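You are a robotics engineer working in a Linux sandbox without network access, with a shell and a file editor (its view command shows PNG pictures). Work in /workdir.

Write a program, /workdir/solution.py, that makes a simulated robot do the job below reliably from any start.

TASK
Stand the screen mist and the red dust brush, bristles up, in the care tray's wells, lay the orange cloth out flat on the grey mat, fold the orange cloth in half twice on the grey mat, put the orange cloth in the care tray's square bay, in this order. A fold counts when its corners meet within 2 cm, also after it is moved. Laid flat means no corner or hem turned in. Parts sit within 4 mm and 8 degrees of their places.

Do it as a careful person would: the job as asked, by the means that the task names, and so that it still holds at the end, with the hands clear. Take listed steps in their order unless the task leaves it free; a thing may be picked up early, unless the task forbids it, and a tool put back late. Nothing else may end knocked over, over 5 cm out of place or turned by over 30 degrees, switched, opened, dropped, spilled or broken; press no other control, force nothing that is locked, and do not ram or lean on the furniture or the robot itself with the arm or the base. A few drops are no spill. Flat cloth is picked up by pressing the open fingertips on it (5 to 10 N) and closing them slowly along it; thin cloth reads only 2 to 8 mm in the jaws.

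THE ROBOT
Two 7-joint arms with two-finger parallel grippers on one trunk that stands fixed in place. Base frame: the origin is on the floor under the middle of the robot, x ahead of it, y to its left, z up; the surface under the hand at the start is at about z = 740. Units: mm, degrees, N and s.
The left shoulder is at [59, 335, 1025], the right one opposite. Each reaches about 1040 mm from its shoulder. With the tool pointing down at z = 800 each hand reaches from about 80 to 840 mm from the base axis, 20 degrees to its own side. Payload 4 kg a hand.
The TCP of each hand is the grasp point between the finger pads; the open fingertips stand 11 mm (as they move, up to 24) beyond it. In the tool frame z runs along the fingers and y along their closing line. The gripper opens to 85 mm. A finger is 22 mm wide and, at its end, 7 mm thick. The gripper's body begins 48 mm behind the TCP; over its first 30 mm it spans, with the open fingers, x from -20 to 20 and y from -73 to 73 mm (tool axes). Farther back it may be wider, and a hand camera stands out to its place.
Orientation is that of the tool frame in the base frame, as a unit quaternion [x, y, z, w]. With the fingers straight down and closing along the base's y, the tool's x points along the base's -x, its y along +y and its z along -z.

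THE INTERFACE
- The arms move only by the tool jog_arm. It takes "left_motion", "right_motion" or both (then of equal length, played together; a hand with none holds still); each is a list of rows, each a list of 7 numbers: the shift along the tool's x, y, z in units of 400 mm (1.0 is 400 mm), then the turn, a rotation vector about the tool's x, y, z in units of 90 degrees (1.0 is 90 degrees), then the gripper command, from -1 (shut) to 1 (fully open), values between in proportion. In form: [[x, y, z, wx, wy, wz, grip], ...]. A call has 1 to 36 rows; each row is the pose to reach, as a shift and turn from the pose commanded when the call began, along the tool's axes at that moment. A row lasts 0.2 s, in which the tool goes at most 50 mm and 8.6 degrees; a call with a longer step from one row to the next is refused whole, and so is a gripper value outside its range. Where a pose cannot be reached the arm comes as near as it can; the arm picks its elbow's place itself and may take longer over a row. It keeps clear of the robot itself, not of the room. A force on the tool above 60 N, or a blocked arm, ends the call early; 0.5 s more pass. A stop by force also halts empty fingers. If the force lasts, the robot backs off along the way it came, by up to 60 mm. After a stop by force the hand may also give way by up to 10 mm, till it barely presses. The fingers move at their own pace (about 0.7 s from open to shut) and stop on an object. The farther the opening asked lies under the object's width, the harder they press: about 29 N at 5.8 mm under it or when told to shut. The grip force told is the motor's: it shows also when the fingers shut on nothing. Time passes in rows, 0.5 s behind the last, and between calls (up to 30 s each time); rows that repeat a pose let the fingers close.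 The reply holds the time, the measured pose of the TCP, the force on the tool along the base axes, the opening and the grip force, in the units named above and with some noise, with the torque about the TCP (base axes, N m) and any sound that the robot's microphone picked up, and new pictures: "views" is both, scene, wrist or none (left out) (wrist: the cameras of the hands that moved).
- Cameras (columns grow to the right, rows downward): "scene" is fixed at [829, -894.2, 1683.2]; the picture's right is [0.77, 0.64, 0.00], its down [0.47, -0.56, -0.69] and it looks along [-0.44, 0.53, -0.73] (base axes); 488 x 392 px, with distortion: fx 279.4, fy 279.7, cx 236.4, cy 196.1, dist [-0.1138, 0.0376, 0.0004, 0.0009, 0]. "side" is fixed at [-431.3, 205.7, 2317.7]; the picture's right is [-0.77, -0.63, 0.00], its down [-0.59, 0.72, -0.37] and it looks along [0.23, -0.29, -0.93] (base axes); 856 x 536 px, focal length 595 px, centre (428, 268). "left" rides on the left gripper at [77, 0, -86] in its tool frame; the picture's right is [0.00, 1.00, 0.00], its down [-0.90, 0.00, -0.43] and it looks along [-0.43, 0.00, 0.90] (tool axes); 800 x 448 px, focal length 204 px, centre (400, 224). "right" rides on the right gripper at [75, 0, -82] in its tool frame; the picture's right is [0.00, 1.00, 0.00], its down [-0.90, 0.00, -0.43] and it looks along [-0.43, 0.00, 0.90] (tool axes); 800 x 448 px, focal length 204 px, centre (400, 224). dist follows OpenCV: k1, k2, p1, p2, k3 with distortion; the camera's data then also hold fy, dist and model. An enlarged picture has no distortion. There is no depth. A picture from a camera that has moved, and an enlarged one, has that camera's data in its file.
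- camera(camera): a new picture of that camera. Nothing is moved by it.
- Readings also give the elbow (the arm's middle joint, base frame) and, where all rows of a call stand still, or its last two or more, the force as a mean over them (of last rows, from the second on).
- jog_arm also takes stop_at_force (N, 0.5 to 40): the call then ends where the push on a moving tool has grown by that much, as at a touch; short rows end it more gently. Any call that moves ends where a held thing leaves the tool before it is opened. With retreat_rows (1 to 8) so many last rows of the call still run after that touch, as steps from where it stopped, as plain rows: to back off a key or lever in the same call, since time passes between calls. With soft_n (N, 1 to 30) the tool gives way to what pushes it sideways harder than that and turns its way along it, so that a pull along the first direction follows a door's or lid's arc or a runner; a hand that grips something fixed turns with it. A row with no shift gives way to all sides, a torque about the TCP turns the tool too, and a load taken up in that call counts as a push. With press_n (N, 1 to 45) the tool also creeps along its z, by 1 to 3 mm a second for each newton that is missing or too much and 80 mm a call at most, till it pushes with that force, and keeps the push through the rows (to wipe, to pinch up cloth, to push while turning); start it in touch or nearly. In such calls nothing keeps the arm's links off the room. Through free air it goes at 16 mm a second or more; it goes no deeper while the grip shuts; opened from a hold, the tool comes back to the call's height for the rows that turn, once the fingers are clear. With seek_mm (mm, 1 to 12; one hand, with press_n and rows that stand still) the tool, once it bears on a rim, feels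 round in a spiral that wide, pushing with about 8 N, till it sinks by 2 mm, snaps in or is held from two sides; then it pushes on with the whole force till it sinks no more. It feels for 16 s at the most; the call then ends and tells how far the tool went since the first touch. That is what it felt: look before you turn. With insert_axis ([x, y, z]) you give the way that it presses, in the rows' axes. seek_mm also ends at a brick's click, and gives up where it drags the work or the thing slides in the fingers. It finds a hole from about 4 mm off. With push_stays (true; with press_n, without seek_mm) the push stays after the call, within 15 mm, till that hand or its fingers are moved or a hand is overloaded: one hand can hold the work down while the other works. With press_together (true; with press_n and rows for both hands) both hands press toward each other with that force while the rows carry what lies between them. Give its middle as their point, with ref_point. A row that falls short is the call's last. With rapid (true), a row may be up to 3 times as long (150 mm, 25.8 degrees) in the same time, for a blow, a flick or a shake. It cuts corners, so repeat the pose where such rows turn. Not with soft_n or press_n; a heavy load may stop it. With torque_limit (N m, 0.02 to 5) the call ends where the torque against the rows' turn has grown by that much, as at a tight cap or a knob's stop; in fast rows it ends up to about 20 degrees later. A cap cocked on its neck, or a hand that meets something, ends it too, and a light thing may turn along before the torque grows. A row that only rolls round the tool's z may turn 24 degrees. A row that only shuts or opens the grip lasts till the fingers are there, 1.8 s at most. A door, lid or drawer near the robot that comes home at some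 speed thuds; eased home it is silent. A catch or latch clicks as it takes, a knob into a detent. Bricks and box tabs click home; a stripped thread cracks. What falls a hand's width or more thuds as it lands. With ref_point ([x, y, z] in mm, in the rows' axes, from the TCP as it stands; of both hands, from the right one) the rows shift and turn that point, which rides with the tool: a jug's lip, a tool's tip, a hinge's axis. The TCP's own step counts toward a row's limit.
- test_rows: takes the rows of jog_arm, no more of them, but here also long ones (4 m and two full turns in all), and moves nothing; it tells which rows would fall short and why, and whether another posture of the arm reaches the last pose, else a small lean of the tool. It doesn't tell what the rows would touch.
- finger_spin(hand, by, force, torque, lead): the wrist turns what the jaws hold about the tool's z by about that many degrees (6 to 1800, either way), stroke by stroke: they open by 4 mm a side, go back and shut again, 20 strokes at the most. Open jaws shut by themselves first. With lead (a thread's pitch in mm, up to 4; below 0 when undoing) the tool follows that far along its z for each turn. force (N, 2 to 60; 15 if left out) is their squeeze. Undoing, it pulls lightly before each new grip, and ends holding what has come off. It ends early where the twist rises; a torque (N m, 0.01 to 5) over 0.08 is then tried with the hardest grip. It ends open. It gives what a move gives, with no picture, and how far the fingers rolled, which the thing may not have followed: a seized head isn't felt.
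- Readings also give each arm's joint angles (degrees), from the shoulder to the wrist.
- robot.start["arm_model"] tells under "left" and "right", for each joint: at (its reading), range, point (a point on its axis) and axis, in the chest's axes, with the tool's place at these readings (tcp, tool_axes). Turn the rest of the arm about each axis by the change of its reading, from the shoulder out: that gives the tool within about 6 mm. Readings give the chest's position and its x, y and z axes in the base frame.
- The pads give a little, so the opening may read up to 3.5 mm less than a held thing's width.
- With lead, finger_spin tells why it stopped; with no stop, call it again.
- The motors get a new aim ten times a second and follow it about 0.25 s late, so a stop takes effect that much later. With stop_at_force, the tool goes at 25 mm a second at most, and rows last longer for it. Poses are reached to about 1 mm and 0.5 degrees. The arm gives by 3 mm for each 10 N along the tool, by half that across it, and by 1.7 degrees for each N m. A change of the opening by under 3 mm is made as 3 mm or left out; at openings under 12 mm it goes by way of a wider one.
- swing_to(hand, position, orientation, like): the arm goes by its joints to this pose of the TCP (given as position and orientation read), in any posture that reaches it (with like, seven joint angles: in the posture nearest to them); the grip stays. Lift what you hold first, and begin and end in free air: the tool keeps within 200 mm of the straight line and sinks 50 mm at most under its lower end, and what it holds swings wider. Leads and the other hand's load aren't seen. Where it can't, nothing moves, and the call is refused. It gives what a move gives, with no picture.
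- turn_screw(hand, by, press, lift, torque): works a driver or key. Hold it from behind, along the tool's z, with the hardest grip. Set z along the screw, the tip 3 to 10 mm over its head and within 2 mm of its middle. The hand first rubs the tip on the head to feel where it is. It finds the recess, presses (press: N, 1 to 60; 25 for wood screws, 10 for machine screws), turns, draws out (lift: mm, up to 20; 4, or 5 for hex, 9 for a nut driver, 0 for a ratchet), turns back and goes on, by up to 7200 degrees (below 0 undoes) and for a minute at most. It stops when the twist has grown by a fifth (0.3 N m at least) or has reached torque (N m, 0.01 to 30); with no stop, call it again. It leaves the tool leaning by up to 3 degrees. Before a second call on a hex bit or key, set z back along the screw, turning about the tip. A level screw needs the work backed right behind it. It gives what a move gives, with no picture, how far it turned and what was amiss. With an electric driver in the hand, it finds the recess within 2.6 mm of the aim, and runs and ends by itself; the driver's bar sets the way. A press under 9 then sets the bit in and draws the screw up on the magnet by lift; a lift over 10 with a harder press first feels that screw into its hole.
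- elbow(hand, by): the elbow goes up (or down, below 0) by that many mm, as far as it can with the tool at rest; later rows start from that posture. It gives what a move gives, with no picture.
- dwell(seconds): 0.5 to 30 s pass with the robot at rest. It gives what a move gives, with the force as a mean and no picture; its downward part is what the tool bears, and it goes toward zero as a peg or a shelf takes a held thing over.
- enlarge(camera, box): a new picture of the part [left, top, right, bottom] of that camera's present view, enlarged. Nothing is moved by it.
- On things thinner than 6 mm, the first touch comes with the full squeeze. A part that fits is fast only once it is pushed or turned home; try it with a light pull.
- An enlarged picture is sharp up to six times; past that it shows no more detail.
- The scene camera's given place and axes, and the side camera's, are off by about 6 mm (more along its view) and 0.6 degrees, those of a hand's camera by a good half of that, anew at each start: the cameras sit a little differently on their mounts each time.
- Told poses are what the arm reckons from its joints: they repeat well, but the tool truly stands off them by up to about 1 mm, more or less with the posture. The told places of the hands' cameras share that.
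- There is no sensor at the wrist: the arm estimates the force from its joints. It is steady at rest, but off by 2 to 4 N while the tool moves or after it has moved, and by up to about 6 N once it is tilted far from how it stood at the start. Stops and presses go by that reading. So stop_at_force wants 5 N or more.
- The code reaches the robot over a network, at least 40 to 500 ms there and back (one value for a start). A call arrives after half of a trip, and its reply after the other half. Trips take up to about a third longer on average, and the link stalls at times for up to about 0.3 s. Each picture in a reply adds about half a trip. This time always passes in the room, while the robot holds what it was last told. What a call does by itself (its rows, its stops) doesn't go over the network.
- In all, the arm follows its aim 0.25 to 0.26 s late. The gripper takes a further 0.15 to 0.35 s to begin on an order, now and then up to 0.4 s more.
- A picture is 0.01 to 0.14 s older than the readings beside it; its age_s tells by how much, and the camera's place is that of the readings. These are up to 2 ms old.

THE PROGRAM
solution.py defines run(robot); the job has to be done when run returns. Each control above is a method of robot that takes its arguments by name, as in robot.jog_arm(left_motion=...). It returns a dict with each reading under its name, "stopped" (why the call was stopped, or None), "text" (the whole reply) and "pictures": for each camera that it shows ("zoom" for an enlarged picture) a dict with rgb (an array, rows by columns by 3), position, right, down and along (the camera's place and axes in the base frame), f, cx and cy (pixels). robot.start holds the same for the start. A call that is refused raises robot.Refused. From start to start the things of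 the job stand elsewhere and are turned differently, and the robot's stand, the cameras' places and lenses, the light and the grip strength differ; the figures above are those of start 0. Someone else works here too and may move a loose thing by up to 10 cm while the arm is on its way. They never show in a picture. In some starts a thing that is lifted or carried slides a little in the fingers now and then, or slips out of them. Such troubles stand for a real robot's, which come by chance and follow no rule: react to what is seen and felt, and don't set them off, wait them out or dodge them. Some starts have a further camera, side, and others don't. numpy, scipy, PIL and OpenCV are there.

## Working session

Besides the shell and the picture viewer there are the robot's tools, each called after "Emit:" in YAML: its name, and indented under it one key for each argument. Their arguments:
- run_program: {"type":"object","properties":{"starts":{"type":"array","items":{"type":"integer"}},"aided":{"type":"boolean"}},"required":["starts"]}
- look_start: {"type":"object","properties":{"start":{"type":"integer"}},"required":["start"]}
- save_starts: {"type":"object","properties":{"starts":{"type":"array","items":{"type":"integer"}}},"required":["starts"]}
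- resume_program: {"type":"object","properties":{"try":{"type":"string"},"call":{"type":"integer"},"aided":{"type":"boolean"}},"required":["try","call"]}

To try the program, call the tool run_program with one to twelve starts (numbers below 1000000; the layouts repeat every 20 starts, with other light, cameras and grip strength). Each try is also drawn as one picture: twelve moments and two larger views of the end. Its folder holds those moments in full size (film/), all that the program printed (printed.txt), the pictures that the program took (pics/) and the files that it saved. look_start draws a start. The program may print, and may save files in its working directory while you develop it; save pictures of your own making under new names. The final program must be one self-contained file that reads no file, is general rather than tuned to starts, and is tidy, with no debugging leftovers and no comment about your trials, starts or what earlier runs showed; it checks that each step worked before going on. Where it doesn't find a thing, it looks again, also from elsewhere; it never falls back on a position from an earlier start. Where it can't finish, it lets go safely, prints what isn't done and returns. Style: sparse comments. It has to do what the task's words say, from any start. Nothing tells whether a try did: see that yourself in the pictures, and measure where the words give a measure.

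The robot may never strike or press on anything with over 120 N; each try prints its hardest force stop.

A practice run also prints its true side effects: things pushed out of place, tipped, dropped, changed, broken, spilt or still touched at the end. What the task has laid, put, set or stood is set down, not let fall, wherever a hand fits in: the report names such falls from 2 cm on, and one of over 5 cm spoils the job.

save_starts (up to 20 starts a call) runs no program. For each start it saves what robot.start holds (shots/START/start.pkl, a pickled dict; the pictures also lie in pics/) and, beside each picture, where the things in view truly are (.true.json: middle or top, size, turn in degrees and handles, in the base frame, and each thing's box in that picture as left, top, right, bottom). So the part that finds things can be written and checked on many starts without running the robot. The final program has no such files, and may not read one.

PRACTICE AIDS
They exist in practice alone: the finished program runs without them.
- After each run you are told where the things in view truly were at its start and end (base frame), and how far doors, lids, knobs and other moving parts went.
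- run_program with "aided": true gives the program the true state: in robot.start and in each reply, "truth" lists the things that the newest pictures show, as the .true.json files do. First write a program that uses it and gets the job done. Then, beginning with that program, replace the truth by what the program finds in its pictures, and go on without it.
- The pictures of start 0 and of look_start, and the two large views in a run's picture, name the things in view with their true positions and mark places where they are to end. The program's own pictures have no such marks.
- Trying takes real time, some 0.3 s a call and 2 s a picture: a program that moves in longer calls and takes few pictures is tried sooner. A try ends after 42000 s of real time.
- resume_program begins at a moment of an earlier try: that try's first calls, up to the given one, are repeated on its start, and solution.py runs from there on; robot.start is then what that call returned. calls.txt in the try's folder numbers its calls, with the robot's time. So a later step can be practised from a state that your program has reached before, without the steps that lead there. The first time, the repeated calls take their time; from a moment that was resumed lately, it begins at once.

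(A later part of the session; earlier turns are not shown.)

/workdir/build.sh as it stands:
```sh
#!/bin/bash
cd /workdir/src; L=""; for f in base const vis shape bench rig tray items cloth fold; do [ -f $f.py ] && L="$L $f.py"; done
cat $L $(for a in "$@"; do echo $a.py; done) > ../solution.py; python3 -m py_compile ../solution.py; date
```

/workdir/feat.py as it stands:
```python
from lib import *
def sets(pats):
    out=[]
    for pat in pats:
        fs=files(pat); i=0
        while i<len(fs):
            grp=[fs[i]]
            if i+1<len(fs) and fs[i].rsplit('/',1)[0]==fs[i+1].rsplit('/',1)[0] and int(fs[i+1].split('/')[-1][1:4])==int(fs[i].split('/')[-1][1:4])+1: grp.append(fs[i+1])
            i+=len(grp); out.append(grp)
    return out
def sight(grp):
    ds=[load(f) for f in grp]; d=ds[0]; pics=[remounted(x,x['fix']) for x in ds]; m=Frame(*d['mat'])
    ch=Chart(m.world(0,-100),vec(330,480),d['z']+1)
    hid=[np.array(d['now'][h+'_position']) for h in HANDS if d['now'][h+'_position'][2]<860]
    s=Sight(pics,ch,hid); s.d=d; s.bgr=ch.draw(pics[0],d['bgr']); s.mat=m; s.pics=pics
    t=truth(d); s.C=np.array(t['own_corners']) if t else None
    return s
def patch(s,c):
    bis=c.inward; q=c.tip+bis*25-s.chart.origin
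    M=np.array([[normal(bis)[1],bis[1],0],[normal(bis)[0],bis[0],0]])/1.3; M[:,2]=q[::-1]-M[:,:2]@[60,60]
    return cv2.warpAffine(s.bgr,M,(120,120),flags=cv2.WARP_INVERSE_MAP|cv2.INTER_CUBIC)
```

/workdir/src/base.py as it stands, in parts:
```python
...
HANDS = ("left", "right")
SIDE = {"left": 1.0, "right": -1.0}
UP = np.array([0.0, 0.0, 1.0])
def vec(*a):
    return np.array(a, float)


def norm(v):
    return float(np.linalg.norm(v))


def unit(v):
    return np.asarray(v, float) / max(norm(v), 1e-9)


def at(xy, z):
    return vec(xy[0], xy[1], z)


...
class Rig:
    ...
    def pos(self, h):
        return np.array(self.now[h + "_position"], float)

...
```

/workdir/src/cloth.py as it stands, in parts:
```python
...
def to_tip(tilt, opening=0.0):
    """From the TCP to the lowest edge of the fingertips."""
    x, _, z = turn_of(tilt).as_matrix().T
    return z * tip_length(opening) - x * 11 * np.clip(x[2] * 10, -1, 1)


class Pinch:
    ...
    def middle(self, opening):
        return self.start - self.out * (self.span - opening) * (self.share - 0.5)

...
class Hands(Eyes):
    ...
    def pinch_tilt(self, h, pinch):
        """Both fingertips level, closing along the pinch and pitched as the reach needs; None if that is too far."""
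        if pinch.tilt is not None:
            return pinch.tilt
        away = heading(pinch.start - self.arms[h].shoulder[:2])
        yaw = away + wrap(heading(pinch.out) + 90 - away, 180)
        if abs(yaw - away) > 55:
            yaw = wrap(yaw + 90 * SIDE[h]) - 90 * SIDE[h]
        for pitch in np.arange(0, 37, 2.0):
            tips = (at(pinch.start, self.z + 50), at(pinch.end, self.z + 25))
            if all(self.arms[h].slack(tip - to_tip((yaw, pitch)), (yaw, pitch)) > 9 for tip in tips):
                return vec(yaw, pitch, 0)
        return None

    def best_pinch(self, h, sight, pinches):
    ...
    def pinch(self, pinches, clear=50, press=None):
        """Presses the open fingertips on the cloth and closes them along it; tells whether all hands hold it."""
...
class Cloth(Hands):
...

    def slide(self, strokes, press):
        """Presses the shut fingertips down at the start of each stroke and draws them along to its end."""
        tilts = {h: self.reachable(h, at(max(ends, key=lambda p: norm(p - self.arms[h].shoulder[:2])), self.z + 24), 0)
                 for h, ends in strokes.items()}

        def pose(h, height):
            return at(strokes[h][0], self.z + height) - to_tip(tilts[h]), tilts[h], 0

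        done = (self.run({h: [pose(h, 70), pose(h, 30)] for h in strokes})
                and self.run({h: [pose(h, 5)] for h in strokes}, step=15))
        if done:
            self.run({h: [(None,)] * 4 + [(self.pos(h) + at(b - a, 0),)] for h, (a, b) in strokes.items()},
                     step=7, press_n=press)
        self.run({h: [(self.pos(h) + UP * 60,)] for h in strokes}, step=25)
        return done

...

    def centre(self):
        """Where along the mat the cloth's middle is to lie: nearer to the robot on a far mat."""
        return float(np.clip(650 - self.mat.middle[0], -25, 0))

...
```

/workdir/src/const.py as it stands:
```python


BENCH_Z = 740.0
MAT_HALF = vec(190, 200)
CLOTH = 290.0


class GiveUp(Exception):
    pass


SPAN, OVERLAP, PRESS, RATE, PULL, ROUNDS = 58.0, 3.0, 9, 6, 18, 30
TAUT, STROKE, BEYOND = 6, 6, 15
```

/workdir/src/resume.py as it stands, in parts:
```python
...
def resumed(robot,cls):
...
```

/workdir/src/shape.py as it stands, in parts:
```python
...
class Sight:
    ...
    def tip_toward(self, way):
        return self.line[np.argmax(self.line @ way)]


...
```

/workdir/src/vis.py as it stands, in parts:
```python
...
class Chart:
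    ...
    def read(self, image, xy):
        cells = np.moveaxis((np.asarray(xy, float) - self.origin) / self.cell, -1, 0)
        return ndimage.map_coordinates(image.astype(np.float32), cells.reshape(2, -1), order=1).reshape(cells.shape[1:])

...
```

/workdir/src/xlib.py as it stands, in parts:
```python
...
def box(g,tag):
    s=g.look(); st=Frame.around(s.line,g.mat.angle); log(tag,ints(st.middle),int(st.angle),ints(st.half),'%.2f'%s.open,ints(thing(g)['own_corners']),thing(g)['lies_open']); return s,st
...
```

```bash
cd /workdir; cat src/dev.py src/guard.py src/resume.py src/exp12.py src/exp13.py src/exp9.py mkresume.py; cat tmp/zv.py; ls runs
```

```text
import time as _time, pickle as _pickle
T0=_time.time()
def log(*a):
    with open('log.txt','a') as f: f.write(' '.join(str(x) for x in a)+'\n')
print=log
def thing(g,name='orange cloth'):
    for t in g.now.get('truth') or []:
        if t['name'] == name:
            return t
def ints(v): return np.round(np.array(v,float)).astype(int).tolist()
_N=[0]
_call=Rig.call
def _logged(self,name,**kw):
    import sys
    f=sys._getframe(1); st=[]
    while f and len(st)<8:
        st.append(f.f_code.co_name); f=f.f_back
    st=[s for s in st if s not in('run','go','picture','raw_picture','<listcomp>','<dictcomp>','<module>','_run_code','_run_module_as_main','wrapped')] or ['run']
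    try:
        r=_call(self,name,**kw)
    except self.robot.Refused as e:
        log('   REFUSED',name,'/'.join(st[:2]),e); raise
    _N[0]+=1
    s=f"#{_N[0]} {r.get('time_s')}s/{_time.time()-T0:.0f} {name[:4]} {'<'.join(st[:2])}"
    if name not in('camera','enlarge'):
        for h in HANDS:
            if h+'_motion' in kw or kw.get('hand')==h:
                s+=f" | {h[0]} {ints(self.pos(h))} {ints(self.tilt(h))} w{self.width(h)} F{ints(self.force(h))}"
                if 'press_n' in kw and h+'_ft_torque' in self.now: s+=' T%.2f r%.1f'%(self.rot(h).inv().apply(self.now[h+'_ft_torque'])[0],self.tilt(h)[2])
    t=thing(self)
    if t and (name!='jog_arm' or getattr(self,'mat',None) is not None): s+=f" C{ints(t['own_corners'])} {t['lies_open']}"
    if r.get('stopped'): s+=' STOP '+r['stopped'][:70]
    for l in r.get('text','').split('\n'):
        if 'reach' in l or 'sound' in l or 'heard' in l: s+=' !! '+l[:150]
    log(s.replace(', ',','))
    for c,pic in (r.get('pictures') or {}).items():
        h=kw.get('camera',c)
        d=dict(pic); d['rgb']=cv2.imencode('.png',pic['rgb'][:,:,::-1])[1]; d['hand']=h
        d['fix']=getattr(self,'fixes',{}).get(h); d['z']=getattr(self,'z',740)
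        m=getattr(self,'mat',None); d['mat']=None if m is None else (m.middle,m.angle,m.half)
        d['now']={k:v for k,v in self.now.items() if k not in('pictures','text')}
        _pickle.dump(d,open(f"k{_N[0]:03d}_{st[0]}_{h[0]}.pkl",'wb'))
    return r
Rig.call=_logged

_LP=[[496.5, 220.5, 982.7], [423.0, 181.3, 1081.8], [492.5, 230.8, 1057.7], [421.0, 185.7, 1076.3], [485.5, 396.7, 1055.6], [537.0, 272.3, 976.4], [422.7, 181.4, 1084.9], [482.7, 249.8, 1027.5], [474.1, 265.2, 1056.4], [541.6, 315.7, 978.0], [489.2, 355.9, 1081.4], [511.3, 363.3, 1003.5], [493.0, 328.9, 1016.8], [483.8, 247.8, 1065.2], [469.6, 272.5, 1011.9], [501.0, 319.5, 1053.9], [517.4, 165.9, 1002.7], [485.1, 245.6, 1035.5], [482.4, 250.6, 1047.6], [525.1, 509.6, 1039.6]]
def start_index(robot):
    return int(np.argmin(np.linalg.norm(np.array(_LP)-np.array(robot.start['left_position']),axis=1)))

_run=run
def run(robot):
    try: _run(robot)
    except Exception:
        import traceback; log('CRASH',traceback.format_exc())

import base64 as _b64, zlib as _zlib
_STATES=_pickle.loads(_zlib.decompress(_b64.b64decode("eJzt1WtwXOV5AGDJsoyTGmMcNxMTSk3CtDKtjbHGKJOa2QPq+LRWrQQHd1xaj1hJK+0aWStWK3wZk7iTCKNkk5j4cMvNyRBaSCmBEChpTHdDZ8IUCKXQS1picKFML3ZrhzRk2sLQ3XPOyrKxTdrOZPrjeUaj+c753ve77ru7a/bNP25viW2Kro86KrNHs1tyUWX+ios7+8bL2VL5kvdfvGJlVGmPH+KQM8bLxbGx3GDUW5lTLmzJ9Y1HYUuqcuZIbqjcN1YcL5QLxdFoU9QRBjuu6WwIg6F7nqz7bhjs+eHtdZ/NVRbE4cVSITdazk5nNEcLM0fTxvSbZiNXWRinDhTriQPlvqFiaSB3fPJJcubHOfW/crF07cRbx58Vxw+XCmN9WwuD5XwUBhvWDDXM7ErmDjPfvD3eVeXsuGtzsTBaXpIdHR7JjSfnMO/JdPtL04lqXbuSRrBhb3pEi9Ku4Mrmm4F3xhPmKm+Ph82N9Be3JuP1fz4dr/zleOIwuKWYnuv8UmE4f+I97Dw7CattbI6959a4kaucncT/ry7iHUnu/+wmzkqSfvKrWJAknPQuZvadeBkLk74338by5kmveiA5jVrX7ekxfuj34nHD4PzO9KCuvDoNzj6U3sbPJOPOuI7N5ybXUSs1b/WWC+I39esYyOfGy0uOu45d02f7zea8e9rS63h7Ep/dliy2EX6aGzj9TeVOfrLNuFyuMnesMFCeKNXnir8BGh+zuDV3er2Vd45ObBnbvrx+yaXc8i0TI+VCtlTKbo8q8/pKufrNj5dLEwPlaG/9iyKOjCpnjA4mIXujnpbJqLu1P9odrY86elp72iajfGelfbC8fSzXSJk19L5o6sakt63Sujrq7e1d+0Zd/K+npRz1T3W/Kz73GyaC+IjuGAri57WfCaJ6d6U9vo0ovzK/qjFbvmvmXJl69mN//PAn5xxdU002fTTz2t0/eGZdf1CNs2cPFreOnib55/7s5cxXXjicWdZ97qEXL1mbueaXXr31wN7nMsnU2ZHi6PBpspvRSfaF1XS0ZOrWofrnuLAnXlVl1sC2+tP2lubT9vrTSPrUnh2Ov2kzd/7unAsOXPTuSltpuP/Ns66rta5b0tbTtjvKr67Mmrh45sHuPNnBXt6SX9ACAAAAAAAAAAAAAAAAAAAAAAAAAAAAAAAAAAAAAAAAAAAAAAAAAAAAAAAAAAAAAAAAAAAAAAAAAAAAAAAAAAAAAAAAAAAAAAAAAAAAAAAAAAAAAAAAAAAAAAAAAAAAAAAAAAAAAAAAAAAAAA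AAAAAAAAAAAAAAAAAAAAAAAAAAAAAAAAAAAAAAAAAAAAAAAAAAAAAAAAAAAAAAAAAAAAAAAAAAAAAAAAAAAAAAAAAAAAAAAAAAAAAAAAAAAAAAAAAAAAAAAAAAAAAAAAAAAAAAAAAAAAAAAAAAAAAAAAAAAAAAAAAAAAAAAAAAAAAAAAAAAAAAAAAAAAAAAAAAAAAAAAAAAAAAAAAAAAAAAAAAAAAAAAAAAAAAAAAAAAAAAAAAAAAAAAAAAAAAAAAAAAAAAAAAAAAAAAAAAAAAAAAAAAAAAAAAAAAAAAAAAAAAAAAAAAAAAAAAAAAAAAAAAAAAAAAAAAAAAAAAAAAAAAAAAAAAAAAAAAAAAAAAAAAAAAAAAAAAAAAAAAAAAAAAAAAAAAAAAAAAAAAAAAAAAAAAAAAAAAAAAAAAAAAAAAAAAAAAAAAAAAAAAAAAAAAAAAAAAAAAAAAAAAAAAAAAAAAAAAAAAAAAAAAAAAAAAAAAAAAAAAAAAAAAAAAAAAAAAAAAAAAAAAAAAAAAAAAAAAAAAAAAAAAAAAAAAAAAAAAAAAAAAAAAAAAAAAAAAAAAAAAAAAAAAAAAAAAAAAAAAAAAAAAAAAAAAAAAAAAAAAAAAAAAAAAAAAAAAAAAAAAAAAAAAAAAAAAAAAAAAAAAAAAAAAAAAAAAAAAAAAAAAAAAAAAAAAAAAAAAAAAAAAAAAAAAAAAAAAAAAAAAAAAAAAAAAAAAAAAAAAAAAAAAAAAAAAAAAAAAAAAAAAAAAAAAAAAAAAAAAAAAAAAAAAAAAAAAAAAAAAAAAAAAAAAAAAAAAAAAAAAAAAAAAAAAAAAAAAAAAAAAAAAAAAAAAAAAAAAAAAAAAAAAAAAAAAAAAAAAAAAAAAAAAAAAAAAAAAAAAAAAAAAAAAAAAAAAAAAAAAAAAAAAAAAAAAAAAAAAAAAAAAAAAAAAAAAAAAAAAAAAAAAAAAAAAAAAAAAAAAAAAAAAAAAAAAAAAAAAAAAAAAAAAAAAAAAAAAAAAAAAAAAAAAAAAAAAAAAAAAAAAAAAAAAAAAAAAAAAAAAAAAAAAAAAAAAAAAAAAAAAAAAAAAAAAAAAAAAAAAAAAAAAAAAAAAAAAAAAAAAAAAAAAAAAAAAAAAAAAAAAAAAAAAAAAAAAAAAAAAAAAAAAAAAAAAAAAAAAAAAAAAAAAAAAAAAAAAAAAAAAAAAAAAAAAAAAAAAAAAAAAAAAAAAAAAAAAAAAAAAAAAAA/PTd3N+aNKJy1D9RaS8VhvPl6PqoozJ3rDheKBeKo1F+ZX5VT8tklO/aHa2POnpae9rqD5mp7ncNNazZGsQj1DbWOhuO3BQ0BmuOdersZd3nHnrxknOqyQKOZi4avaN1f/v6apw9e7C49XRT3zh51bP7Xzqcya7csOLCu7szk4euePi8yecyydTZkeLo8Gmym9GfeeIjv1a9fl01HS2eOv9bYVDYE6+pMmtgWxQG21uaT9vrTyPpU3t2ONc3HoWZ2/aW92/+8H/mN71pvnW11nVL2nradkf5wanLW/ILfoo3CwAAAAAAAAAAAAAAAAAAAAAAAAAAAAAAAAAAAAAAAAAAAAAAAAAAAAAAAAAAAAAAAAAAAAAAAAAAAAAAAAAAAAAAAAAAAAAAAAAAAAAAAAAAAAAAAAAAAAAAAAAAAAAAAAAAAAAAAAAAAAAAAAAAAAAAAAAAAAAAAAAAAAAAAAAAAAAAAAAAAAAAAAAAAAAAAAAAAAAAAAAAAAAAAAAAAAAAAAAAAAAAAAAAAAAAAAAAAAAAAAAAAAAAAAAAAAAAAAAAAAAAAAAAAAAAAAAAAAAAAAAAAAAAAAAAAAAAAAAAAAAAAAAAAAAAAAAAAAAAAAAAAAAAAAAAAAAAAAAAAAAAAAAAAAAAAAAAAAAAAAAAAAAAAAAAAAAAAAAAAAAAAAAAAAAAAAAAAAAAAAAAAAAAAAAAAAAAAAAAAAAAAAAAAAAAAAAAAAAAAAAAAAAAAAAAAAAAAAAAAAAAAAAAAAAAAAAAAAAAAAAAAAAAAAAAAAAAAAAAAAAAAAAAAAAAAAAAAAAAAAAAAAAAAAAAAAAAAAAAAAAAAAAAAAAAAAAAAAAAAAAAAAAAAAAAAAAAAAAAAAAAAAAAAAAAAAAAAAAAAAAAAAAAAAAAAAAAAAAAAAAAAAAAAAAAAAAAAAAAAAAAAAAAAAAAAAAAAAAAAAAAAAAAAAAAAAAAAAAAAAAAAAAAAAAAAAAAAAAAAAAAAAAAAAAAAAAAAAAAAAAAAAAAAAAAAAAAAAAAAAAAAAAAAAAAAAAAAAAAAAAAAAAAAAAAAAAAAAAAAAAAAAAAAAAAAAAAAAAAAAAAAAAAAAAAAAAAAAAAAAAAAAAAAAAAAAAAAAAAAAAAAAAAAAAAAA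AAAAAAAAAAAAAAAAAAAAAAAAAAAAAAAAAAAAAAAAAAAAAAAAAAAAAAAAAAAAAAAAAAAAAAAAAAAAAAAAAAAAAAAAAAAAAAAAAAAAAAAAAAAAAAAAAAAAAAAAAAAAAAAAAAAAAAAAAAAAAAAAAAAAAAAAAAAAAAAAAAAAAAAAAAAAAAAAAAAAAAAAAAAAAAAAAAAAAAAAAAAAAAAAAAAAAAAAAAAAAAAAAAAAAAAAAAAAAAAAAAAAAAAAAAAAAAAAAAAAAAAAAAAAAAAAAAAAAAAAAAAAAAAAAAAAAAAAAAAAAAAAAAAAAAAAAAAAAAAAAAAAAAAAAAAAAAAAAAAAAAAAAAAAAAAAAAAAAAAAAAAAAAAAAAAAAAAAAAAAAAAAAAAAAAAAAAAAAAAAAAAAAAAAAAAAAAAAAAAAAAAAAAAAAAAAAAAAAAAAAAAAAAAAAAAAAAAAAAAAAAAAAAAAAAAAAAAAAAAAAAAAAAAAAAAAAAAAAAAAAAAAAAAAAAAAAAAAAAAAAAAAAAAAAAAAAAADTdPDo3aUTlqH9iovK2bGlL35biYG4kuj7qqMweyQ2V49asbDnaFHWEwbwnG74bBkuTxLDWVUnfbLgpvHfRjr8Pg0WN//cuCoMr9yQxwcCiOCZXaS9lR4dzjaEao9VyB9OAtJGL3/btSt+mjdypY4N0I2HQv+StYmubgvRt2jhFbH2VY8XCaLm5yqC3OUf5S+mer56X7Cfp/oWhhnr3q0mjebpJ91XN85lYnsYV7pmR3X97w2fr2V9J47Z/Y0Z3+bZ07pH9affW12Z07yik2UP3pXFbF8dvTuy+J80udHc21Dc5O7utMN7cY3PJxxrVozM2kbnvzHdfO/Gp94SZI0e+8PVl83/z+D1mnrj7whUbVmbD6if+7orFT53RV4+79G8/0v/QvUn392/rm/NqtCbMHP7wfzz3nqdfDqsPXXDgonP2/UnSffiXV3/xcPX+sHqgMcn5t4TVb3f1fOf3j3wx6T5w9WVTXT2P1eNGb/3kB174lTDTmUyXdL//khcPndu9LMyckzamV56rzBkfKQzm4l1OJXKVtvLAWPJZ3nFNfBYzTqc3vdfK28rF4khfdltu+oSao4bVoH/dMz+4+7Wwms4cL2P6baYZ11zPW65yol4VheF8XGj5ZGXLDk2e9/AVh8Ng1V0/evTTv7O0XmXNj8mH7qy/6Hg1DM7vSLqCKwfSbWQfjLty+Vv+f9dXft+JlVU7RWU9kOysVv5h0ji+srJBM3tRen/5sRndm5cmR1YrfTQ9oG0z9htcl45ZG2wWyXV3JLURd+98R9q9cbp+75qRvXNBOvfGG9KqHhpIKyt/1ymLKjOzqKpPf+zB738nsyjM/Nu/rK387G/cdvz2qn/99MuNT35YfTgXfe0DZ34srP7rI3ee/fmD1yXdLy2MyyHM/PNlryz8m/HFYebRf/yroT+/7JWk+5+evWpy997n63Fffrz20YXFevc/fOrj1z6/Oc3+3h/+wb4Nn6tnN+q1+MwJH9futKCbpXZs5bn8/TOqKf9Achrzk0M4dliXp0edf/BN9XNhsxS6Z5TxsbfTcTOrvNpcUPPtzPqp/3C1DxUatXrsRyu/Mr+qp2UyynftjtZHHT2tPXPqD6srs4beF03dmLxrywe9vb1r36iL//W01H8Fp7pXvLFz33tvWv96Zt5vX3tw+C//q7p456Xrqk8uqm0euvPg+o1PVc94rPcvLn7+QOapwYtyg994PNP48WzW8P9l3qVrH/nqWZ0/zty/44/+/fX9X6+Wn/3a4q7Hzwu6nzjr9Q9+opZ5+dPf/tILV3wrs+2V/Pce+fX74nknKm1bsiebdlb94chU94IffaHzjnLHruDRPUv/9FcPzgsaSWFmtNrz+LcuX3PqtIN7bt03+tJwMBXOWv3KLxbitN1RpXVHlF9R/1odyI5kS9Hen2hn3XPPee9XX7z053cH0Q31qIns8v8GZPeq4A==")))
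def resumed(robot,cls):
    now=dict(robot.start)
    log('resume keys',[k for k in now])
    T={t['name']:t for t in now.get('truth') or []}
    def miss(s):
        d=norm(np.array(s['start']['chest position'])-now['chest position'])+100*norm(np.array(s['start']['chest axes'])-now['chest axes']) if 'chest position' in now else 0
        return d+(norm(np.array(T['grey mat']['top'][:2])-s['mat'][0]) if 'grey mat' in T else 0)
    s=min(_STATES,key=miss); log('resumed',s['name'])
    class Proxy:
        start=s['start']
        def __getattr__(self,n): return getattr(robot,n)
    g=cls(Proxy()); g.now.update(now); g.fixes=s['fixes']; g.mat=Frame(*s['mat']); g.z=s['z']; g.name=s['name']
    g.opening={h:0.0 if g.width(h)<12 else min(85.0,g.width(h)) for h in HANDS}
    return g

def run(robot):
    g=resumed(robot,Folder); m=g.mat; n=ticket(); log('TICKET',n)
    sq=Frame((528,6),0,(148,148))
    if not g.fold_once(sq,75): return
    s,st=box(g,'FOLD1')

def lay_in(g,ends,tilts,way,hang,roll,floor):
    def pose(h,back,height,share,opening=None):
        tip=at(ends[h]-way*back,floor+height); t=g.lean_to_reach(h,tip+UP*24,rolled(tilts[h],way,roll*share),spare=12)
        return tip-turn_of(t).apply([0,0,tip_length(opening or 0)]),t,opening
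    low=6+roll/5
    g.carry({h:[pose(h,hang+10,hang+60,0)] for h in ends},step=30,hold=2)
    g.carry({h:[pose(h,hang+10,hang+20,0),pose(h,hang-5,hang-5,0),pose(h,35,40,0.7),pose(h,15,low+8,1),pose(h,0,low,1)] for h in ends},step=15)
    close_up(g,['right']) if len(ends)>1 else eye(g,'left',130,-20)
    rise=np.sin(np.radians(roll))/2
    g.run({h:[pose(h,-w/2,low+w*rise,1,w) for w in(10,20,30,40)]+[pose(h,-b,low+40*rise+up,1,40) for b,up in((20,0),(35,20),(40,60))] for h in ends},step=12)
    g.grips={}
def top(g,bay):
    g.run({'left':[(at(bay.middle-vec(60,0),g.z+260),(0,0),85)]})
    g.picture('left',lift_to(Frame(bay.middle,0,(120,120)).corners(),g.z))
def by_point(g,packet,bay,place,out,span,roll,turn,gap=6):
    c=packet.world(packet.half*place); o=toward(packet.angle+out); reach=(c-packet.middle)@o
    k=Pinch.at_hem(c+o*gap,-o,span); k.tilt=vec(packet.angle+out-90,0,0)
    g.go('right',at(packet.middle+vec(-130,-130),g.z+200),(45,35))
    if not g.pinch({'left':k},press=18): return False
    close_up(g,['left'])
    hang=2*reach+gap-span-4
    g.carry({'left':[g.lifted('left',hang+60)]},step=20); eye(g,'left',110,-190)
    way=toward(bay.angle+out+turn); side=(c-packet.middle)@normal(o)
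    lay_in(g,{'left':bay.middle+way*(hang-reach)+normal(way)*side},{'left':vec(bay.angle+out-90+turn,0,0)},way,hang,roll,g.z+4)

def by_ends(g,packet,bay,span,roll,gap=6):
    along=packet.axes[0]; P={}
    for h,pitch in(('left',-14),('right',-20)):
        P[h]=Pinch.at_hem(packet.world(-packet.half[0]-gap,SIDE[h]*(packet.half[1]-14)),along,span); P[h].tilt=vec(packet.angle+90*SIDE[h],pitch,0)
    g.run({h:[(at(k.start+packet.axes[1]*SIDE[h]*70,g.z+200),k.tilt)] for h,k in P.items()})
    if not g.pinch(P,press=18): return False
    close_up(g,['right'])
    hang=2*packet.half[0]+gap-span-4
    g.carry({h:[g.lifted(h,hang+60)] for h in HANDS},step=20)
    L=norm(g.tip('left')-g.tip('right')); way=-bay.axes[0]
    lay_in(g,{h:bay.world(packet.half[0]-hang,SIDE[h]*L/2) for h in HANDS},{h:k.tilt+vec(bay.angle-packet.angle,0,0) for h,k in P.items()},way,hang,roll,g.z+4)
    g.go('right',*g.rest_pose('right'))
def run(robot):
    g=resumed(robot,Folder); m=g.mat; n=ticket(); log('TICKET',n)
    bay=Frame((507,315),0,(95,95)); packet=Frame((594,7),-5,(75,73))
    if n==0: by_point(g,packet,bay,(0.15,1),90,72,30,0)
    else: by_ends(g,packet,bay,72,30)
    top(g,bay); log('SPREAD',spread4(g))

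def _wrap(cls,name,before=None):
    f=getattr(cls,name)
    def wrapped(self,*a,**k):
        if before: before(self,*a,**k)
        r=f(self,*a,**k); log('>>',name,r if isinstance(r,(bool,type(None))) else int(r) if isinstance(r,float) else '')
        return r
    setattr(cls,name,wrapped)
def _pb(self,pinches,**k):
    for h,p in pinches.items(): log('   PINCH',h,'start',ints(p.start),'out',int(heading(p.out)),'span',p.span,'share',p.share,'tilt',self.pinch_tilt(h,p))
_wrap(Hands,'pinch',_pb)
for n in('lay_flat','turn_out','open_up','lay_away','trail','smooth','stretch'): _wrap(Cloth,n)
_wrap(Hands,'recover')
_flat=Cloth.flat
def _fl(self,sight):
    r=_flat(self,sight); t=thing(self); sq=Frame.around(sight.line,self.mat.angle)
    log('OPEN %d/%d'%(100*sight.open,100*t['lies_open']),'*' if r else '')
    if self.now['time_s']>CAP+40 and not r:
        if t['lies_open']>0.85: return sq
        raise GiveUp('cap')
    if self.now['time_s']>CAP-40 and t['lies_open']>0.92: return sq
    return r
Cloth.flat=_fl
CAP=240
def close_up(g,hands=HANDS):
    for h in hands: g.picture(h)

def lay_ridge(g,hands,place,yaws,way,hang,length):
    """place(h,s) -> (u,v) at s along the drag"""
    def poses(*ps): return {h:[g.tip_pose(h,*place(h,s),z,yaws[h]) for s,z in ps] for h in hands}
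    g.carry({h:[g.lifted(h,hang+5)] for h in hands},step=20)
    g.carry(poses((-length-35,hang+25)),step=25,hold=1)
    close_up(g,hands)
    g.carry(poses((-length-15,hang-5),(-35,30),(-10,10),(0,5)),step=20)
    close_up(g,hands)
    d=at(way,0)
    g.run({h:[(g.pos(h)+d*w/2,None,w) for w in(10,20,30,40,50)]+[(g.pos(h)+d*25,),(g.pos(h)+d*45+UP*18,),(g.pos(h)+d*55+UP*50,)] for h in hands},step=12)
    for h in hands: del g.grips[h]

def folds(g,sq,i):
    m=g.mat; FS=(46.,56.,66.)[i%3]
    for n in range(3):
        span=FS+6*n
        pk={h:Pinch(sq.world(0,SIDE[h]*(sq.half[1]-16)),sq.axes[0],span) for h in HANDS}
        if g.pinch(pk): break
        sq=Frame.around(g.look().line,m.angle)
    else: return
    close_up(g)
    w=norm(pk['left'].end-pk['right'].end); hang=sq.half[0]-span/2
    try:
        yaws={h:m.angle+90*np.sign(g.tilt(h)[0]) for h in HANDS}
        lay_ridge(g,HANDS,lambda h,s:(g.centre()-70-s,SIDE[h]*w/2),yaws,-m.axes[0],hang,hang)
        s=g.look(); st=Frame.around(s.line,m.angle); log('FOLD1',ints(st.middle),int(st.angle),ints(st.half))
        if i%2:
            d=st.axes[0]*(10 if i%4==1 else -10)
            g.slide({h:(st.world(20,SIDE[h]*110),st.world(20,SIDE[h]*110)+d) for h in HANDS},4)
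            s=g.look(); st=Frame.around(s.line,m.angle); log('SHIFT',ints(st.middle),int(st.angle),ints(st.half))
        g.go('right',*g.rest_pose('right'))
        for n in range(3):
            span=FS+6*n
            pk=Pinch(st.world((0,15,-10)[i//4%3],0),st.axes[1],span)
            if g.pinch({'left':pk}): break
            st=Frame.around(g.look().line,m.angle); g.go('right',*g.rest_pose('right'))
        else: return
        close_up(g,['left'])
        hang=st.half[1]-span/2; u=m.local(pk.end)[0]
        lay_ridge(g,['left'],lambda h,s:(u,70+s),{'left':m.angle},m.axes[1],hang,hang)
        s=g.look(); st=Frame.around(s.line,m.angle); log('FOLD2',ints(st.middle),int(st.angle),ints(st.half))
        g.go('right',*g.rest_pose('right'))
        pk=Pinch.at_hem(st.world(0,st.half[1]+(6,-6)[i%2]),-st.axes[1],(46,60)[i//2%2])
        if not g.pinch({'left':pk}): return
        close_up(g,['left'])
        hang=2*st.half[1]-pk.span
        lay_ridge(g,['left'],lambda h,s:(u+60,70+s),{'left':m.angle},m.axes[1],hang,hang)
        s=g.look()
    except Slipped:
        g.recover(); g.look()

def run(robot):
    global TAUT,STROKE,BEYOND
    g = Cloth(robot); k=start_index(robot)
    i={0:0,1:1,3:2,4:3,5:4,6:5,8:6,11:7,12:8,14:9,16:10,19:11}.get(k,0)
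    TAUT=(5,7)[i%2]; STROKE=(4,7)[i//2%2]; BEYOND=(15,-12,15)[i//4]
    log('VAR',i,TAUT,STROKE,BEYOND)
    g.survey()
    try: sq=g.spread()
    except GiveUp as e: log('GIVEUP',e); return
    log('FLAT',ints(sq.middle),int(sq.angle),ints(sq.half))
    folds(g,sq,i)
"""usage: mkresume.py try:call ...  -> src/resume.py with what a resumed program lacks"""
import sys,pickle,base64,zlib,re,glob,numpy as np
out=[]
for a in sys.argv[1:]:
    t,c=a.split(':'); k=int(re.search(r'start(\d+)',t)[1])
    st=None
    for f in (f'runs/{t}/start.pkl',f'shots/{k}/start.pkl'):
        try: st=pickle.load(open(f,'rb')); break
        except FileNotFoundError: pass
    st={n:v for n,v in st.items() if n not in('text','truth')}
    st['pictures']={h:dict(st['pictures'][h],rgb=np.zeros((448,800,3),np.uint8)) for h in('left','right')}
    fixes={};mat=None;z=740
    for f in sorted(glob.glob(f'runs/{t}/k*.pkl')):
        d=pickle.load(open(f,'rb')); fixes[d['hand']]=d['fix']; mat=d['mat']; z=d['z']
    out.append(dict(name=a,start=st,fixes=fixes,mat=mat,z=z))
blob=base64.b64encode(zlib.compress(pickle.dumps(out))).decode()
open('src/resume.py','w').write(f'''
import base64 as _b64, zlib as _zlib
_STATES=_pickle.loads(_zlib.decompress(_b64.b64decode("{blob}")))
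def resumed(robot,cls):
    now=dict(robot.start)
    log('resume keys',[k for k in now])
    T={{t['name']:t for t in now.get('truth') or []}}
    def miss(s):
        d=norm(np.array(s['start']['chest position'])-now['chest position'])+100*norm(np.array(s['start']['chest axes'])-now['chest axes']) if 'chest position' in now else 0
        return d+(norm(np.array(T['grey mat']['top'][:2])-s['mat'][0]) if 'grey mat' in T else 0)
    s=min(_STATES,key=miss); log('resumed',s['name'])
    class Proxy:
        start=s['start']
        def __getattr__(self,n): return getattr(robot,n)
    g=cls(Proxy()); g.now.update(now); g.fixes=s['fixes']; g.mat=Frame(*s['mat']); g.z=s['z']; g.name=s['name']
    g.opening={{h:0.0 if g.width(h)<12 else min(85.0,g.width(h)) for h in HANDS}}
    return g
''')
# pictures cropped round the cloth: zv.py cols width glob...
import sys; sys.path.insert(0,'/workdir')
from kv import *
fs=[]
for p in sys.argv[3:]: fs+=files(p)
fs=sorted(fs); ims=[]
for f in fs:
    d=load(f); im=marked(d); r,g,b=[d['rgb'][...,i].astype(int) for i in range(3)]
    m=(r-g>30)&(g>0.3*r); ys,xs=np.nonzero(m)
    if len(xs)<50: ims.append(cv2.resize(im,(640,480))); continue
    x0,x1=np.percentile(xs,[0.3,99.7]); y0,y1=np.percentile(ys,[0.3,99.7]); cx,cy=(x0+x1)/2,(y0+y1)/2; s=max((x1-x0)/2,(y1-y0)/2*4/3)*1.15+15
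    M=np.array([[320/s,0,320-cx*320/s],[0,320/s,240-cy*320/s]])
    ims.append(cv2.warpAffine(im,M,(640,480),flags=cv2.INTER_CUBIC))
cv2.imwrite('/workdir/tmp/a.png',mont(ims,int(sys.argv[1]),int(sys.argv[2]),[label(f) for f in fs]))
002_start0
003_start0
003_start1
003_start2
004_start0
004_start1
004_start2
004_start3
004_start4
004_start5
005_start10
005_start11
005_start12
005_start14
005_start15
005_start16
005_start19
005_start4
005_start6
005_start7
005_start8
005_start9
006_start1
006_start11
006_start12
006_start14
006_start15
006_start16
006_start19
006_start3
006_start4
006_start5
006_start6
006_start8
007_start0
007_start1
007_start11
007_start14
007_start19
007_start3
007_start4
007_start8
008_start0
008_start1
008_start11
008_start12
008_start14
008_start16
008_start19
008_start3
008_start4
008_start5
008_start6
008_start8
009_start16
010_start6
011_start0
011_start1
011_start11
011_start12
011_start14
011_start16
011_start19
011_start3
011_start4
011_start5
011_start6
011_start8
012_start0
012_start1
012_start11
012_start12
012_start14
012_start16
012_start19
012_start3
012_start4
012_start5
012_start6
012_start8
013_start6
014_start6
015_start6
016_start6
017_start6
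018_start6
019_start6
020_start6
021_start6
022_start6
023_start6
024_start6
025_start6
026_start6
027_start6
028_start6
029_start6
030_start6
031_start6
032_start6
033_start6
034_start6
```

```bash
cd /workdir; cut -c1-260 runs/013_start6/log.txt | head -40; tail -n +78 runs/013_start6/calls.txt | cut -c1-150 | head -16; cat tv.py | head -30
```

```text
resume keys ['stopped', 'text', 'time_s', 'left_position', 'left_orientation', 'left_contact_force', 'left_ft_torque', 'left_grip_width', 'left_grip_force', 'left_joint angles', 'left_elbow', 'right_position', 'right_orientation', 'right_contact_force', 'right
resumed 012_start6:76
TICKET 0
#1 170.9s/1678 jog_ look<box | l [427,144,1060] [0,8,0] w85.1 F[-1,-2,0] | r [428,-186,1060] [0,8,0] w85.1 F[-1,-2,0] C[[676,152,743],[402,150,741],[400,-139,741],[677,-131,741]] 0.93
#2 Nones/1680 enla look<box C[[676,152,743],[402,150,741],[400,-139,741],[677,-131,741]] 0.93
#3 Nones/1682 enla look<box C[[676,152,743],[402,150,741],[400,-139,741],[677,-131,741]] 0.93
START [542, 6] 0 [139, 148] 0.94 [[676, 152, 743], [402, 150, 741], [400, -139, 741], [677, -131, 741]] 0.93
#4 175.6s/1695 jog_ touch_down<ease | l [433,136,811] [-90,0,0] w45.2 F[0,1,1] | r [432,-124,811] [90,0,0] w45.2 F[0,-1,-4] C[[676,152,743],[402,150,741],[400,-139,741],[677,-131,741]] 0.93
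#5 177.5s/1704 jog_ touch_down<ease | l [433,136,767] [-90,0,0] w45.2 F[1,0,-1] | r [433,-124,767] [90,0,0] w45.2 F[0,1,-1] C[[676,152,743],[402,150,741],[400,-139,741],[677,-131,741]] 0.93
#6 178.9s/1715 jog_ touch_down<ease | l [434,136,763] [-90,0,0] w45.5 F[-1,1,7] T-0.25 r-0.2 | r [434,-124,763] [90,0,0] w45.5 F[-1,0,7] T-0.13 r0.2 C[[676,152,743],[402,149,741],[401,-139,740],[677,-131,741]] 0.93
#7 181.0s/1737 jog_ ease | l [421,135,757] [-90,0,1] w70.4 F[1,0,5] T0.03 r0.7 | r [423,-124,757] [90,0,0] w71.3 F[1,0,6] T-0.47 r-0.5 C[[676,152,743],[391,149,741],[391,-138,741],[677,-131,741]] 0.96
#8 182.2s/1745 jog_ ease | l [421,136,794] [-90,0,0] w70.0 F[0,0,0] | r [421,-124,794] [90,0,0] w70.0 F[-1,-1,-1] C[[676,152,743],[391,149,741],[391,-138,741],[677,-131,741]] 0.96
#9 185.8s/1754 jog_ look<box | l [428,143,1060] [0,8,0] w84.8 F[0,-2,-1] | r [428,-186,1060] [0,8,0] w85.1 F[0,-2,-3] C[[676,152,743],[391,149,741],[391,-138,741],[677,-131,741]] 0.96
#10 Nones/1756 enla look<box C[[676,152,743],[391,149,741],[391,-138,741],[677,-131,741]] 0.96
#11 Nones/1758 enla look<box C[[676,152,743],[391,149,741],[391,-138,741],[677,-131,741]] 0.96
EASED [537, 6] 0 [144, 148] 0.96 [[676, 152, 743], [391, 149, 741], [391, -138, 741], [677, -131, 741]] 0.96
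   PINCH left start [537, 140] out 0 span 56 share 0.5 tilt [-89.97298462   0.           0.        ]
   PINCH right start [537, -128] out 0 span 56 share 0.5 tilt [90.02701538  0.          0.        ]
#12 189.6s/1766 jog_ pinch | l [536,140,809] [-90,0,0] w56.0 F[0,0,0] | r [536,-129,809] [90,0,0] w56.0 F[-1,0,-1] C[[676,152,743],[391,149,741],[391,-138,741],[677,-131,741]] 0.96
#13 190.9s/1772 jog_ pinch | l [536,140,763] [-90,0,0] w56.0 F[1,1,0] | r [536,-128,763] [90,0,0] w56.0 F[0,1,0] C[[676,152,743],[391,149,741],[391,-138,741],[677,-131,741]] 0.96
#14 192.3s/1784 jog_ pinch | l [537,140,761] [-90,0,0] w56.9 F[-1,3,11] T-0.44 r0.2 | r [536,-128,762] [90,0,0] w56.3 F[-2,-2,9] T0.08 r-0.2 C[[676,152,743],[391,149,741],[391,-138,741],[677,-131,741]] 0.95
#15 202.9s/1918 jog_ pinch | l [535,138,766] [-90,0,0] w6.5 F[-5,2,9] T-0.19 r0.0 | r [536,-127,766] [90,1,0] w6.5 F[-2,-1,9] T0.07 r-0.2 C[[654,156,741],[401,151,741],[403,-143,741],[656,-134,741]] 0.87
#16 204.6s/1940 jog_ pinch | l [536,140,781] [-90,0,0] w2.0 F[0,0,-1] | r [536,-128,779] [90,0,0] w2.0 F[0,-1,-1] C[[655,156,741],[408,153,741],[407,-143,741],[656,-134,741]] 0.87
>> pinch True
#17 Nones/1943 came close_up C[[655,156,741],[408,153,741],[407,-143,741],[656,-134,741]] 0.87
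#18 Nones/1947 came close_up C[[655,156,741],[408,153,741],[407,-143,741],[656,-134,741]] 0.87
#19 206.9s/1972 jog_ carry<lay_ridge | l [536,139,886] [-90,0,0] w2.0 F[-1,1,0] | r [537,-128,885] [90,0,0] w2.0 F[0,0,-1] C[[579,153,744],[497,153,741],[495,-145,741],[573,-133,741]] 0.31
#20 208.5s/1992 jog_ carry<lay_ridge | l [618,138,905] [-90,0,0] w2.0 F[0,1,0] | r [618,-130,905] [90,0,0] w2.0 F[0,1,-1] C[[615,151,752],[606,151,751],[596,-146,752],[599,-128,756]] 0.12
#21 211.5s/2035 jog_ carry<lay_ridge | l [467,137,769] [-90,0,0] w2.0 F[2,0,1] | r [468,-130,769] [90,0,0] w2.0 F[0,-1,0] C[[593,151,741],[596,150,741],[596,-148,741],[595,-136,742]] 0.49
#22 214.5s/2061 jog_ lay_ridge | l [411,137,819] [-90,0,0] w50.4 F[1,0,-1] | r [413,-130,819] [90,0,0] w50.4 F[-1,0,-1] C[[589,152,741],[592,151,741],[593,-148,741],[591,-136,742]] 0.51
#23 218.1s/2071 jog_ look<box | l [427,144,1059] [0,8,0] w85.1 F[-1,-1,0] | r [428,-186,1060] [0,8,0] w85.1 F[-1,0,-2] C[[589,152,741],[592,151,741],[593,-148,741],[591,-136,742]] 0.51
#24 Nones/2072 enla look<box C[[589,152,741],[592,151,741],[593,-148,741],[591,-136,742]] 0.51
#25 Nones/2074 enla look<box C[[589,152,741],[592,151,741],[593,-148,741],[591,-136,742]] 0.51
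FOLD1 [522, 3] 0 [75, 151] 0.51 [[589, 152, 741], [592, 151, 741], [593, -148, 741], [591, -136, 742]] 0.51
#26 222.5s/2084 jog_ side_view | r [481,-228,890] [80,42,0] w85.1 F[-1,-4,0] C[[589,152,741],[592,151,741],[593,-148,741],[591,-136,742]] 0.51
#27 224.5s/2089 jog_ touch_down<trial | l [522,2,809] [0,0,0] w60.5 F[0,0,0] C[[589,152,741],[592,151,741],[593,-148,741],[591,-136,742]] 0.51
#28 225.7s/2093 jog_ touch_down<trial | l [521,3,764] [1,0,0] w60.5 F[0,0,1] C[[589,152,741],[592,151,741],[593,-148,741],[591,-136,742]] 0.51
#29 227.8s/2118 jog_ touch_down<trial | l [522,1,760] [0,0,0] w61.9 F[-5,3,20] T0.24 r0.2 C[[589,152,741],[592,151,741],[593,-148,741],[591,-136,742]] 0.51
#30 237.6s/2262 jog_ trial | l [526,2,766] [1,0,0] w5.2 F[1,3,19] T0.05 r-0.3 C[[605,120,741],[592,151,741],[593,-148,741],[594,-117,742]] 0.45
#31 239.4s/2282 jog_ trial | l [521,2,803] [1,0,0] w2.0 F[1,0,-1] C[[608,106,741],[592,151,741],[593,-148,741],[598,-105,741]] 0.45
78 171.0 s enlarge
79 171.2 s enlarge
80 175.6 s jog_arm
81 177.5 s jog_arm
82 178.9 s jog_arm
83 181.0 s jog_arm
84 182.2 s jog_arm
85 185.8 s jog_arm
86 185.9 s enlarge
87 186.1 s enlarge
88 189.6 s jog_arm
89 190.9 s jog_arm
90 192.3 s jog_arm
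91 202.9 s jog_arm
92 204.6 s jog_arm
93 204.7 s camera
# top-down viewer of looks: python3 tv.py cols width 'glob'...
from feat import *
import sys
def top(grp,which=0):
    s=sight(grp); ch=s.chart
    im=ch.draw(s.pics[which if which<len(s.pics) else 0],load(grp[which if which<len(grp) else 0])['bgr']).copy()
    im=np.ascontiguousarray(im[::-1,::-1])
    H,W=im.shape[:2]
    def px(p): q=(np.array(p[:2])-ch.origin); return (int(W-1-q[1]),int(H-1-q[0]))
    for c in s.corners:
        if c.doubt<3:
            col=(0,255,0) if c.doubt<1.15 else (0,0,255)
            cv2.circle(im,px(c.tip),5,col,2); cv2.putText(im,'%.1f'%c.doubt,tuple(np.add(px(c.tip),(6,-6)).tolist()),0,0.8,col,2)
    if s.C is not None:
        for i,p in enumerate(s.C):
            cv2.drawMarker(im,px(p),(255,255,0),cv2.MARKER_CROSS,12,2); cv2.putText(im,str(i),tuple(np.add(px(p),(6,22)).tolist()),0,0.8,(255,255,0),2)
    return im[70:-70,170:-130],s
if __name__=='__main__':
    gs=sets(sys.argv[3:]); ims=[];lab=[]
    for g in gs:
        try: im,s=top(g)
        except Exception as e: print(g,e); continue
        ims.append(im); lab.append(label(g[0]).split('_')[0]+('' if len(g)>1 else ' held'))
    cv2.imwrite('/workdir/tmp/a.png',mont(ims,int(sys.argv[1]),int(sys.argv[2]),lab))
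```

```bash
cd /workdir; python3 - <<'E'
import re
s=open('src/cloth.py').read()
a=s.index("    def slide(self"); b=s.index("    def centre(self)")
s=s[:a]+'''    def drag(self, strokes, yaw, opening=20, press=6):
        """Presses the parted fingertips on the cloth at the start of each stroke and takes it along to the end."""
        tilts = {}
        for h, ends in strokes.items():
            far = max(ends, key=lambda p: norm(p - self.arms[h].shoulder[:2]))
            tilts[h] = self.level_tilt(h, [far], yaw[h])

        def pose(h, height):
            return at(strokes[h][0], self.z + height) - to_tip(tilts[h], opening), tilts[h], opening

        if any(tilt is None for tilt in tilts.values()):
            return False
        done = self.run({h: [pose(h, 50)] for h in strokes}) and self.run({h: [pose(h, 18), pose(h, 4)] for h in strokes}, step=25)
        if done:
            self.run({h: [(None,)] * 4 + [(self.pos(h) + at(b - a, 0),)] for h, (a, b) in strokes.items()},
                     step=5, press_n=press)
        self.run({h: [(self.pos(h) + UP * 45,)] for h in strokes}, step=25)
        return done

    def tug(self, square, tips, end, pull):
        """Draws the corners of the near (-1) or far (1) hem apart and away from the cloth's middle."""
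        across = unit(tips["left"] - tips["right"])
        out, slack = square.axes[0] * end, np.clip(CLOTH - norm(tips["left"] - tips["right"]), 0, 50)
        starts = {h: tips[h] - out * 11 - across * SIDE[h] * 20 for h in HANDS}
        return self.drag({h: (starts[h], starts[h] + out * pull + across * SIDE[h] * (slack / 2 + 1)) for h in HANDS},
                         {h: square.angle for h in HANDS})

'''+s[b:]
s=s.replace('''        for pitch in np.arange(0, 37, 2.0):
            tips = (at(pinch.start, self.z + 50), at(pinch.end, self.z + 25))
            if all(self.arms[h].slack(tip - to_tip((yaw, pitch)), (yaw, pitch)) > 9 for tip in tips):
                return vec(yaw, pitch, 0)
        return None
''','''        return self.level_tilt(h, [pinch.start, pinch.end], yaw)

    def level_tilt(self, h, places, yaw):
        for pitch in np.arange(0, 41, 2.0):
            if all(self.arms[h].slack(at(p, self.z + 50) - to_tip((yaw, pitch)), (yaw, pitch)) > 9 for p in places):
                return vec(yaw, pitch, 0)
        return None
''')
open('src/cloth.py','w').write(s)
s=open('src/const.py').read().replace('CLOTH = 290.0','CLOTH = 298.0'); open('src/const.py','w').write(s)
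E
cat > src/exp14.py <<'E'

def tips_of(s,sq,end): return {h:s.tip_toward(sq.axes[0]*end+sq.axes[1]*SIDE[h]) for h in HANDS}
def run(robot):
    g=resumed(robot,Folder); m=g.mat
    s,sq=box(g,'START')
    g.tug(sq,tips_of(s,sq,-1),-1,22)
    s,sq=box(g,'NEAR')
    g.tug(sq,tips_of(s,sq,1),1,15)
    s,sq=box(g,'FAR')
E
./build.sh dev resume xlib exp14 guard
```

```text
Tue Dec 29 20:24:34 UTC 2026
```

Emit:
resume_program:
  try: "013_start6"
  call: 87
  aided: true

```text
start 6: the program ran to its end; ended at 209 s after 17 calls; force stops 0; side effects: none; picture: runs/035_start6/film.png
truly, at the start (base frame, mm): screen mist middle [343.0, 343.0, 785.0], turned -81.0 degrees; red dust brush middle [344.0, 250.0, 768.0], turned -147.0 degrees; orange cloth middle [411.0, -296.0, 762.0], its own corners [[423.0, -301.0, 741.0], [411.0, -393.0, 741.0], [399.0, -279.0, 807.0], [459.0, -199.0, 741.0]], 24% lying open; grey mat top [518.0, 5.0, 740.0], turned -90.0 degrees; care tray's square bay top [507.0, 315.0, 744.0], turned -90.0 degrees; care tray middle [538.0, 315.0, 755.0], turned -90.0 degrees; white charging lead middle [617.0, -360.0, 742.0]
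truly, at the end (base frame, mm): screen mist middle [343.0, 343.0, 785.0], turned -81.0 degrees; red dust brush middle [344.0, 250.0, 768.0], turned -147.0 degrees; orange cloth middle [535.0, 7.0, 741.0], its own corners [[683.0, 156.0, 741.0], [385.0, 153.0, 741.0], [384.0, -142.0, 741.0], [682.0, -138.0, 741.0]], 100% lying open; grey mat top [518.0, 5.0, 740.0], turned -90.0 degrees; care tray's square bay top [507.0, 315.0, 744.0], turned -90.0 degrees; care tray middle [538.0, 315.0, 755.0], turned -90.0 degrees; white charging lead middle [617.0, -360.0, 742.0]
```

```bash
cd /workdir; cut -c1-260 runs/035_start6/log.txt | tail -n +3; python3 tv.py 3 600 '035_start6/k*'
```

```text
#1 187.3s/4 jog_ look<box | l [426,144,1060] [0,8,0] w84.8 F[0,-1,-1] | r [428,-187,1060] [0,8,0] w85.1 F[0,-1,-2] C[[676,152,743],[391,149,741],[391,-138,741],[677,-131,741]] 0.96
#2 Nones/5 enla look<box C[[676,152,743],[391,149,741],[391,-138,741],[677,-131,741]] 0.96
#3 Nones/6 enla look<box C[[676,152,743],[391,149,741],[391,-138,741],[677,-131,741]] 0.96
START [537, 5] 0 [144, 148] 0.91 [[676, 152, 743], [391, 149, 741], [391, -138, 741], [677, -131, 741]] 0.96
#4 189.9s/12 jog_ drag<tug | l [403,126,814] [0,0,0] w20.0 F[1,0,1] | r [404,-117,813] [0,0,0] w20.0 F[0,0,-1] C[[676,152,743],[391,149,741],[391,-138,741],[677,-131,741]] 0.96
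#5 191.1s/18 jog_ drag<tug | l [404,126,767] [0,0,0] w20.0 F[0,1,2] | r [404,-116,768] [0,0,0] w20.0 F[0,-1,-1] C[[676,152,743],[391,149,741],[391,-138,741],[677,-131,741]] 0.96
#6 193.5s/39 jog_ drag<tug | l [385,133,766] [0,0,0] w20.0 F[5,-2,5] T0.08 r-0.5 | r [386,-123,765] [0,1,0] w20.3 F[5,1,5] T0.34 r0.3 C[[671,149,744],[378,153,740],[374,-144,740],[670,-133,741]] 1.0
#7 194.6s/43 jog_ drag<tug | l [382,134,807] [0,0,0] w20.0 F[0,0,0] | r [383,-125,807] [0,0,0] w20.0 F[-1,0,-1] C[[671,149,744],[379,153,741],[376,-142,741],[669,-133,741]] 1.0
#8 196.8s/46 jog_ look<box | l [426,143,1061] [0,8,0] w84.8 F[0,0,0] | r [428,-186,1060] [1,8,0] w85.1 F[-2,-2,-3] C[[671,149,744],[379,153,741],[376,-142,741],[669,-133,741]] 1.0
#9 Nones/48 enla look<box C[[671,149,744],[379,153,741],[376,-142,741],[669,-133,741]] 1.0
#10 Nones/49 enla look<box C[[671,149,744],[379,153,741],[376,-142,741],[669,-133,741]] 1.0
NEAR [526, 4] 0 [149, 148] 0.96 [[671, 149, 744], [379, 153, 741], [376, -142, 741], [669, -133, 741]] 1.0
#11 200.3s/54 jog_ drag<tug | l [659,128,814] [0,0,0] w20.0 F[-1,-1,1] | r [659,-112,816] [0,0,0] w19.6 F[-1,0,-2] C[[671,149,744],[379,153,741],[376,-142,741],[669,-133,741]] 1.0
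#12 202.3s/61 jog_ drag<tug | l [659,130,767] [-1,0,0] w20.0 F[0,0,0] | r [658,-113,767] [0,0,0] w19.6 F[0,-1,-1] C[[671,150,741],[379,153,741],[376,-142,741],[670,-133,741]] 1.0
#13 204.5s/72 jog_ drag<tug | l [672,136,765] [-1,0,0] w20.3 F[-4,-4,6] T-0.12 r-0.1 | r [670,-118,766] [0,0,1] w20.0 F[-6,2,8] T0.19 r0.6 C[[684,156,740],[386,153,741],[384,-142,741],[683,-137,740]] 1.0
#14 206.3s/77 jog_ drag<tug | l [674,139,806] [-1,0,0] w20.0 F[0,0,-2] | r [672,-122,806] [0,0,0] w19.6 F[-1,-1,0] C[[683,156,741],[385,153,741],[384,-142,741],[682,-138,741]] 1.0
#15 209.0s/82 jog_ look<box | l [427,143,1059] [0,8,0] w85.1 F[0,-1,0] | r [426,-184,1060] [0,8,0] w85.1 F[-1,0,-3] C[[683,156,741],[385,153,741],[384,-142,741],[682,-138,741]] 1.0
#16 Nones/83 enla look<box C[[683,156,741],[385,153,741],[384,-142,741],[682,-138,741]] 1.0
#17 Nones/84 enla look<box C[[683,156,741],[385,153,741],[384,-142,741],[682,-138,741]] 1.0
FAR [534, 8] 0 [148, 149] 0.98 [[683, 156, 741], [385, 153, 741], [384, -142, 741], [682, -138, 741]] 1.0
```

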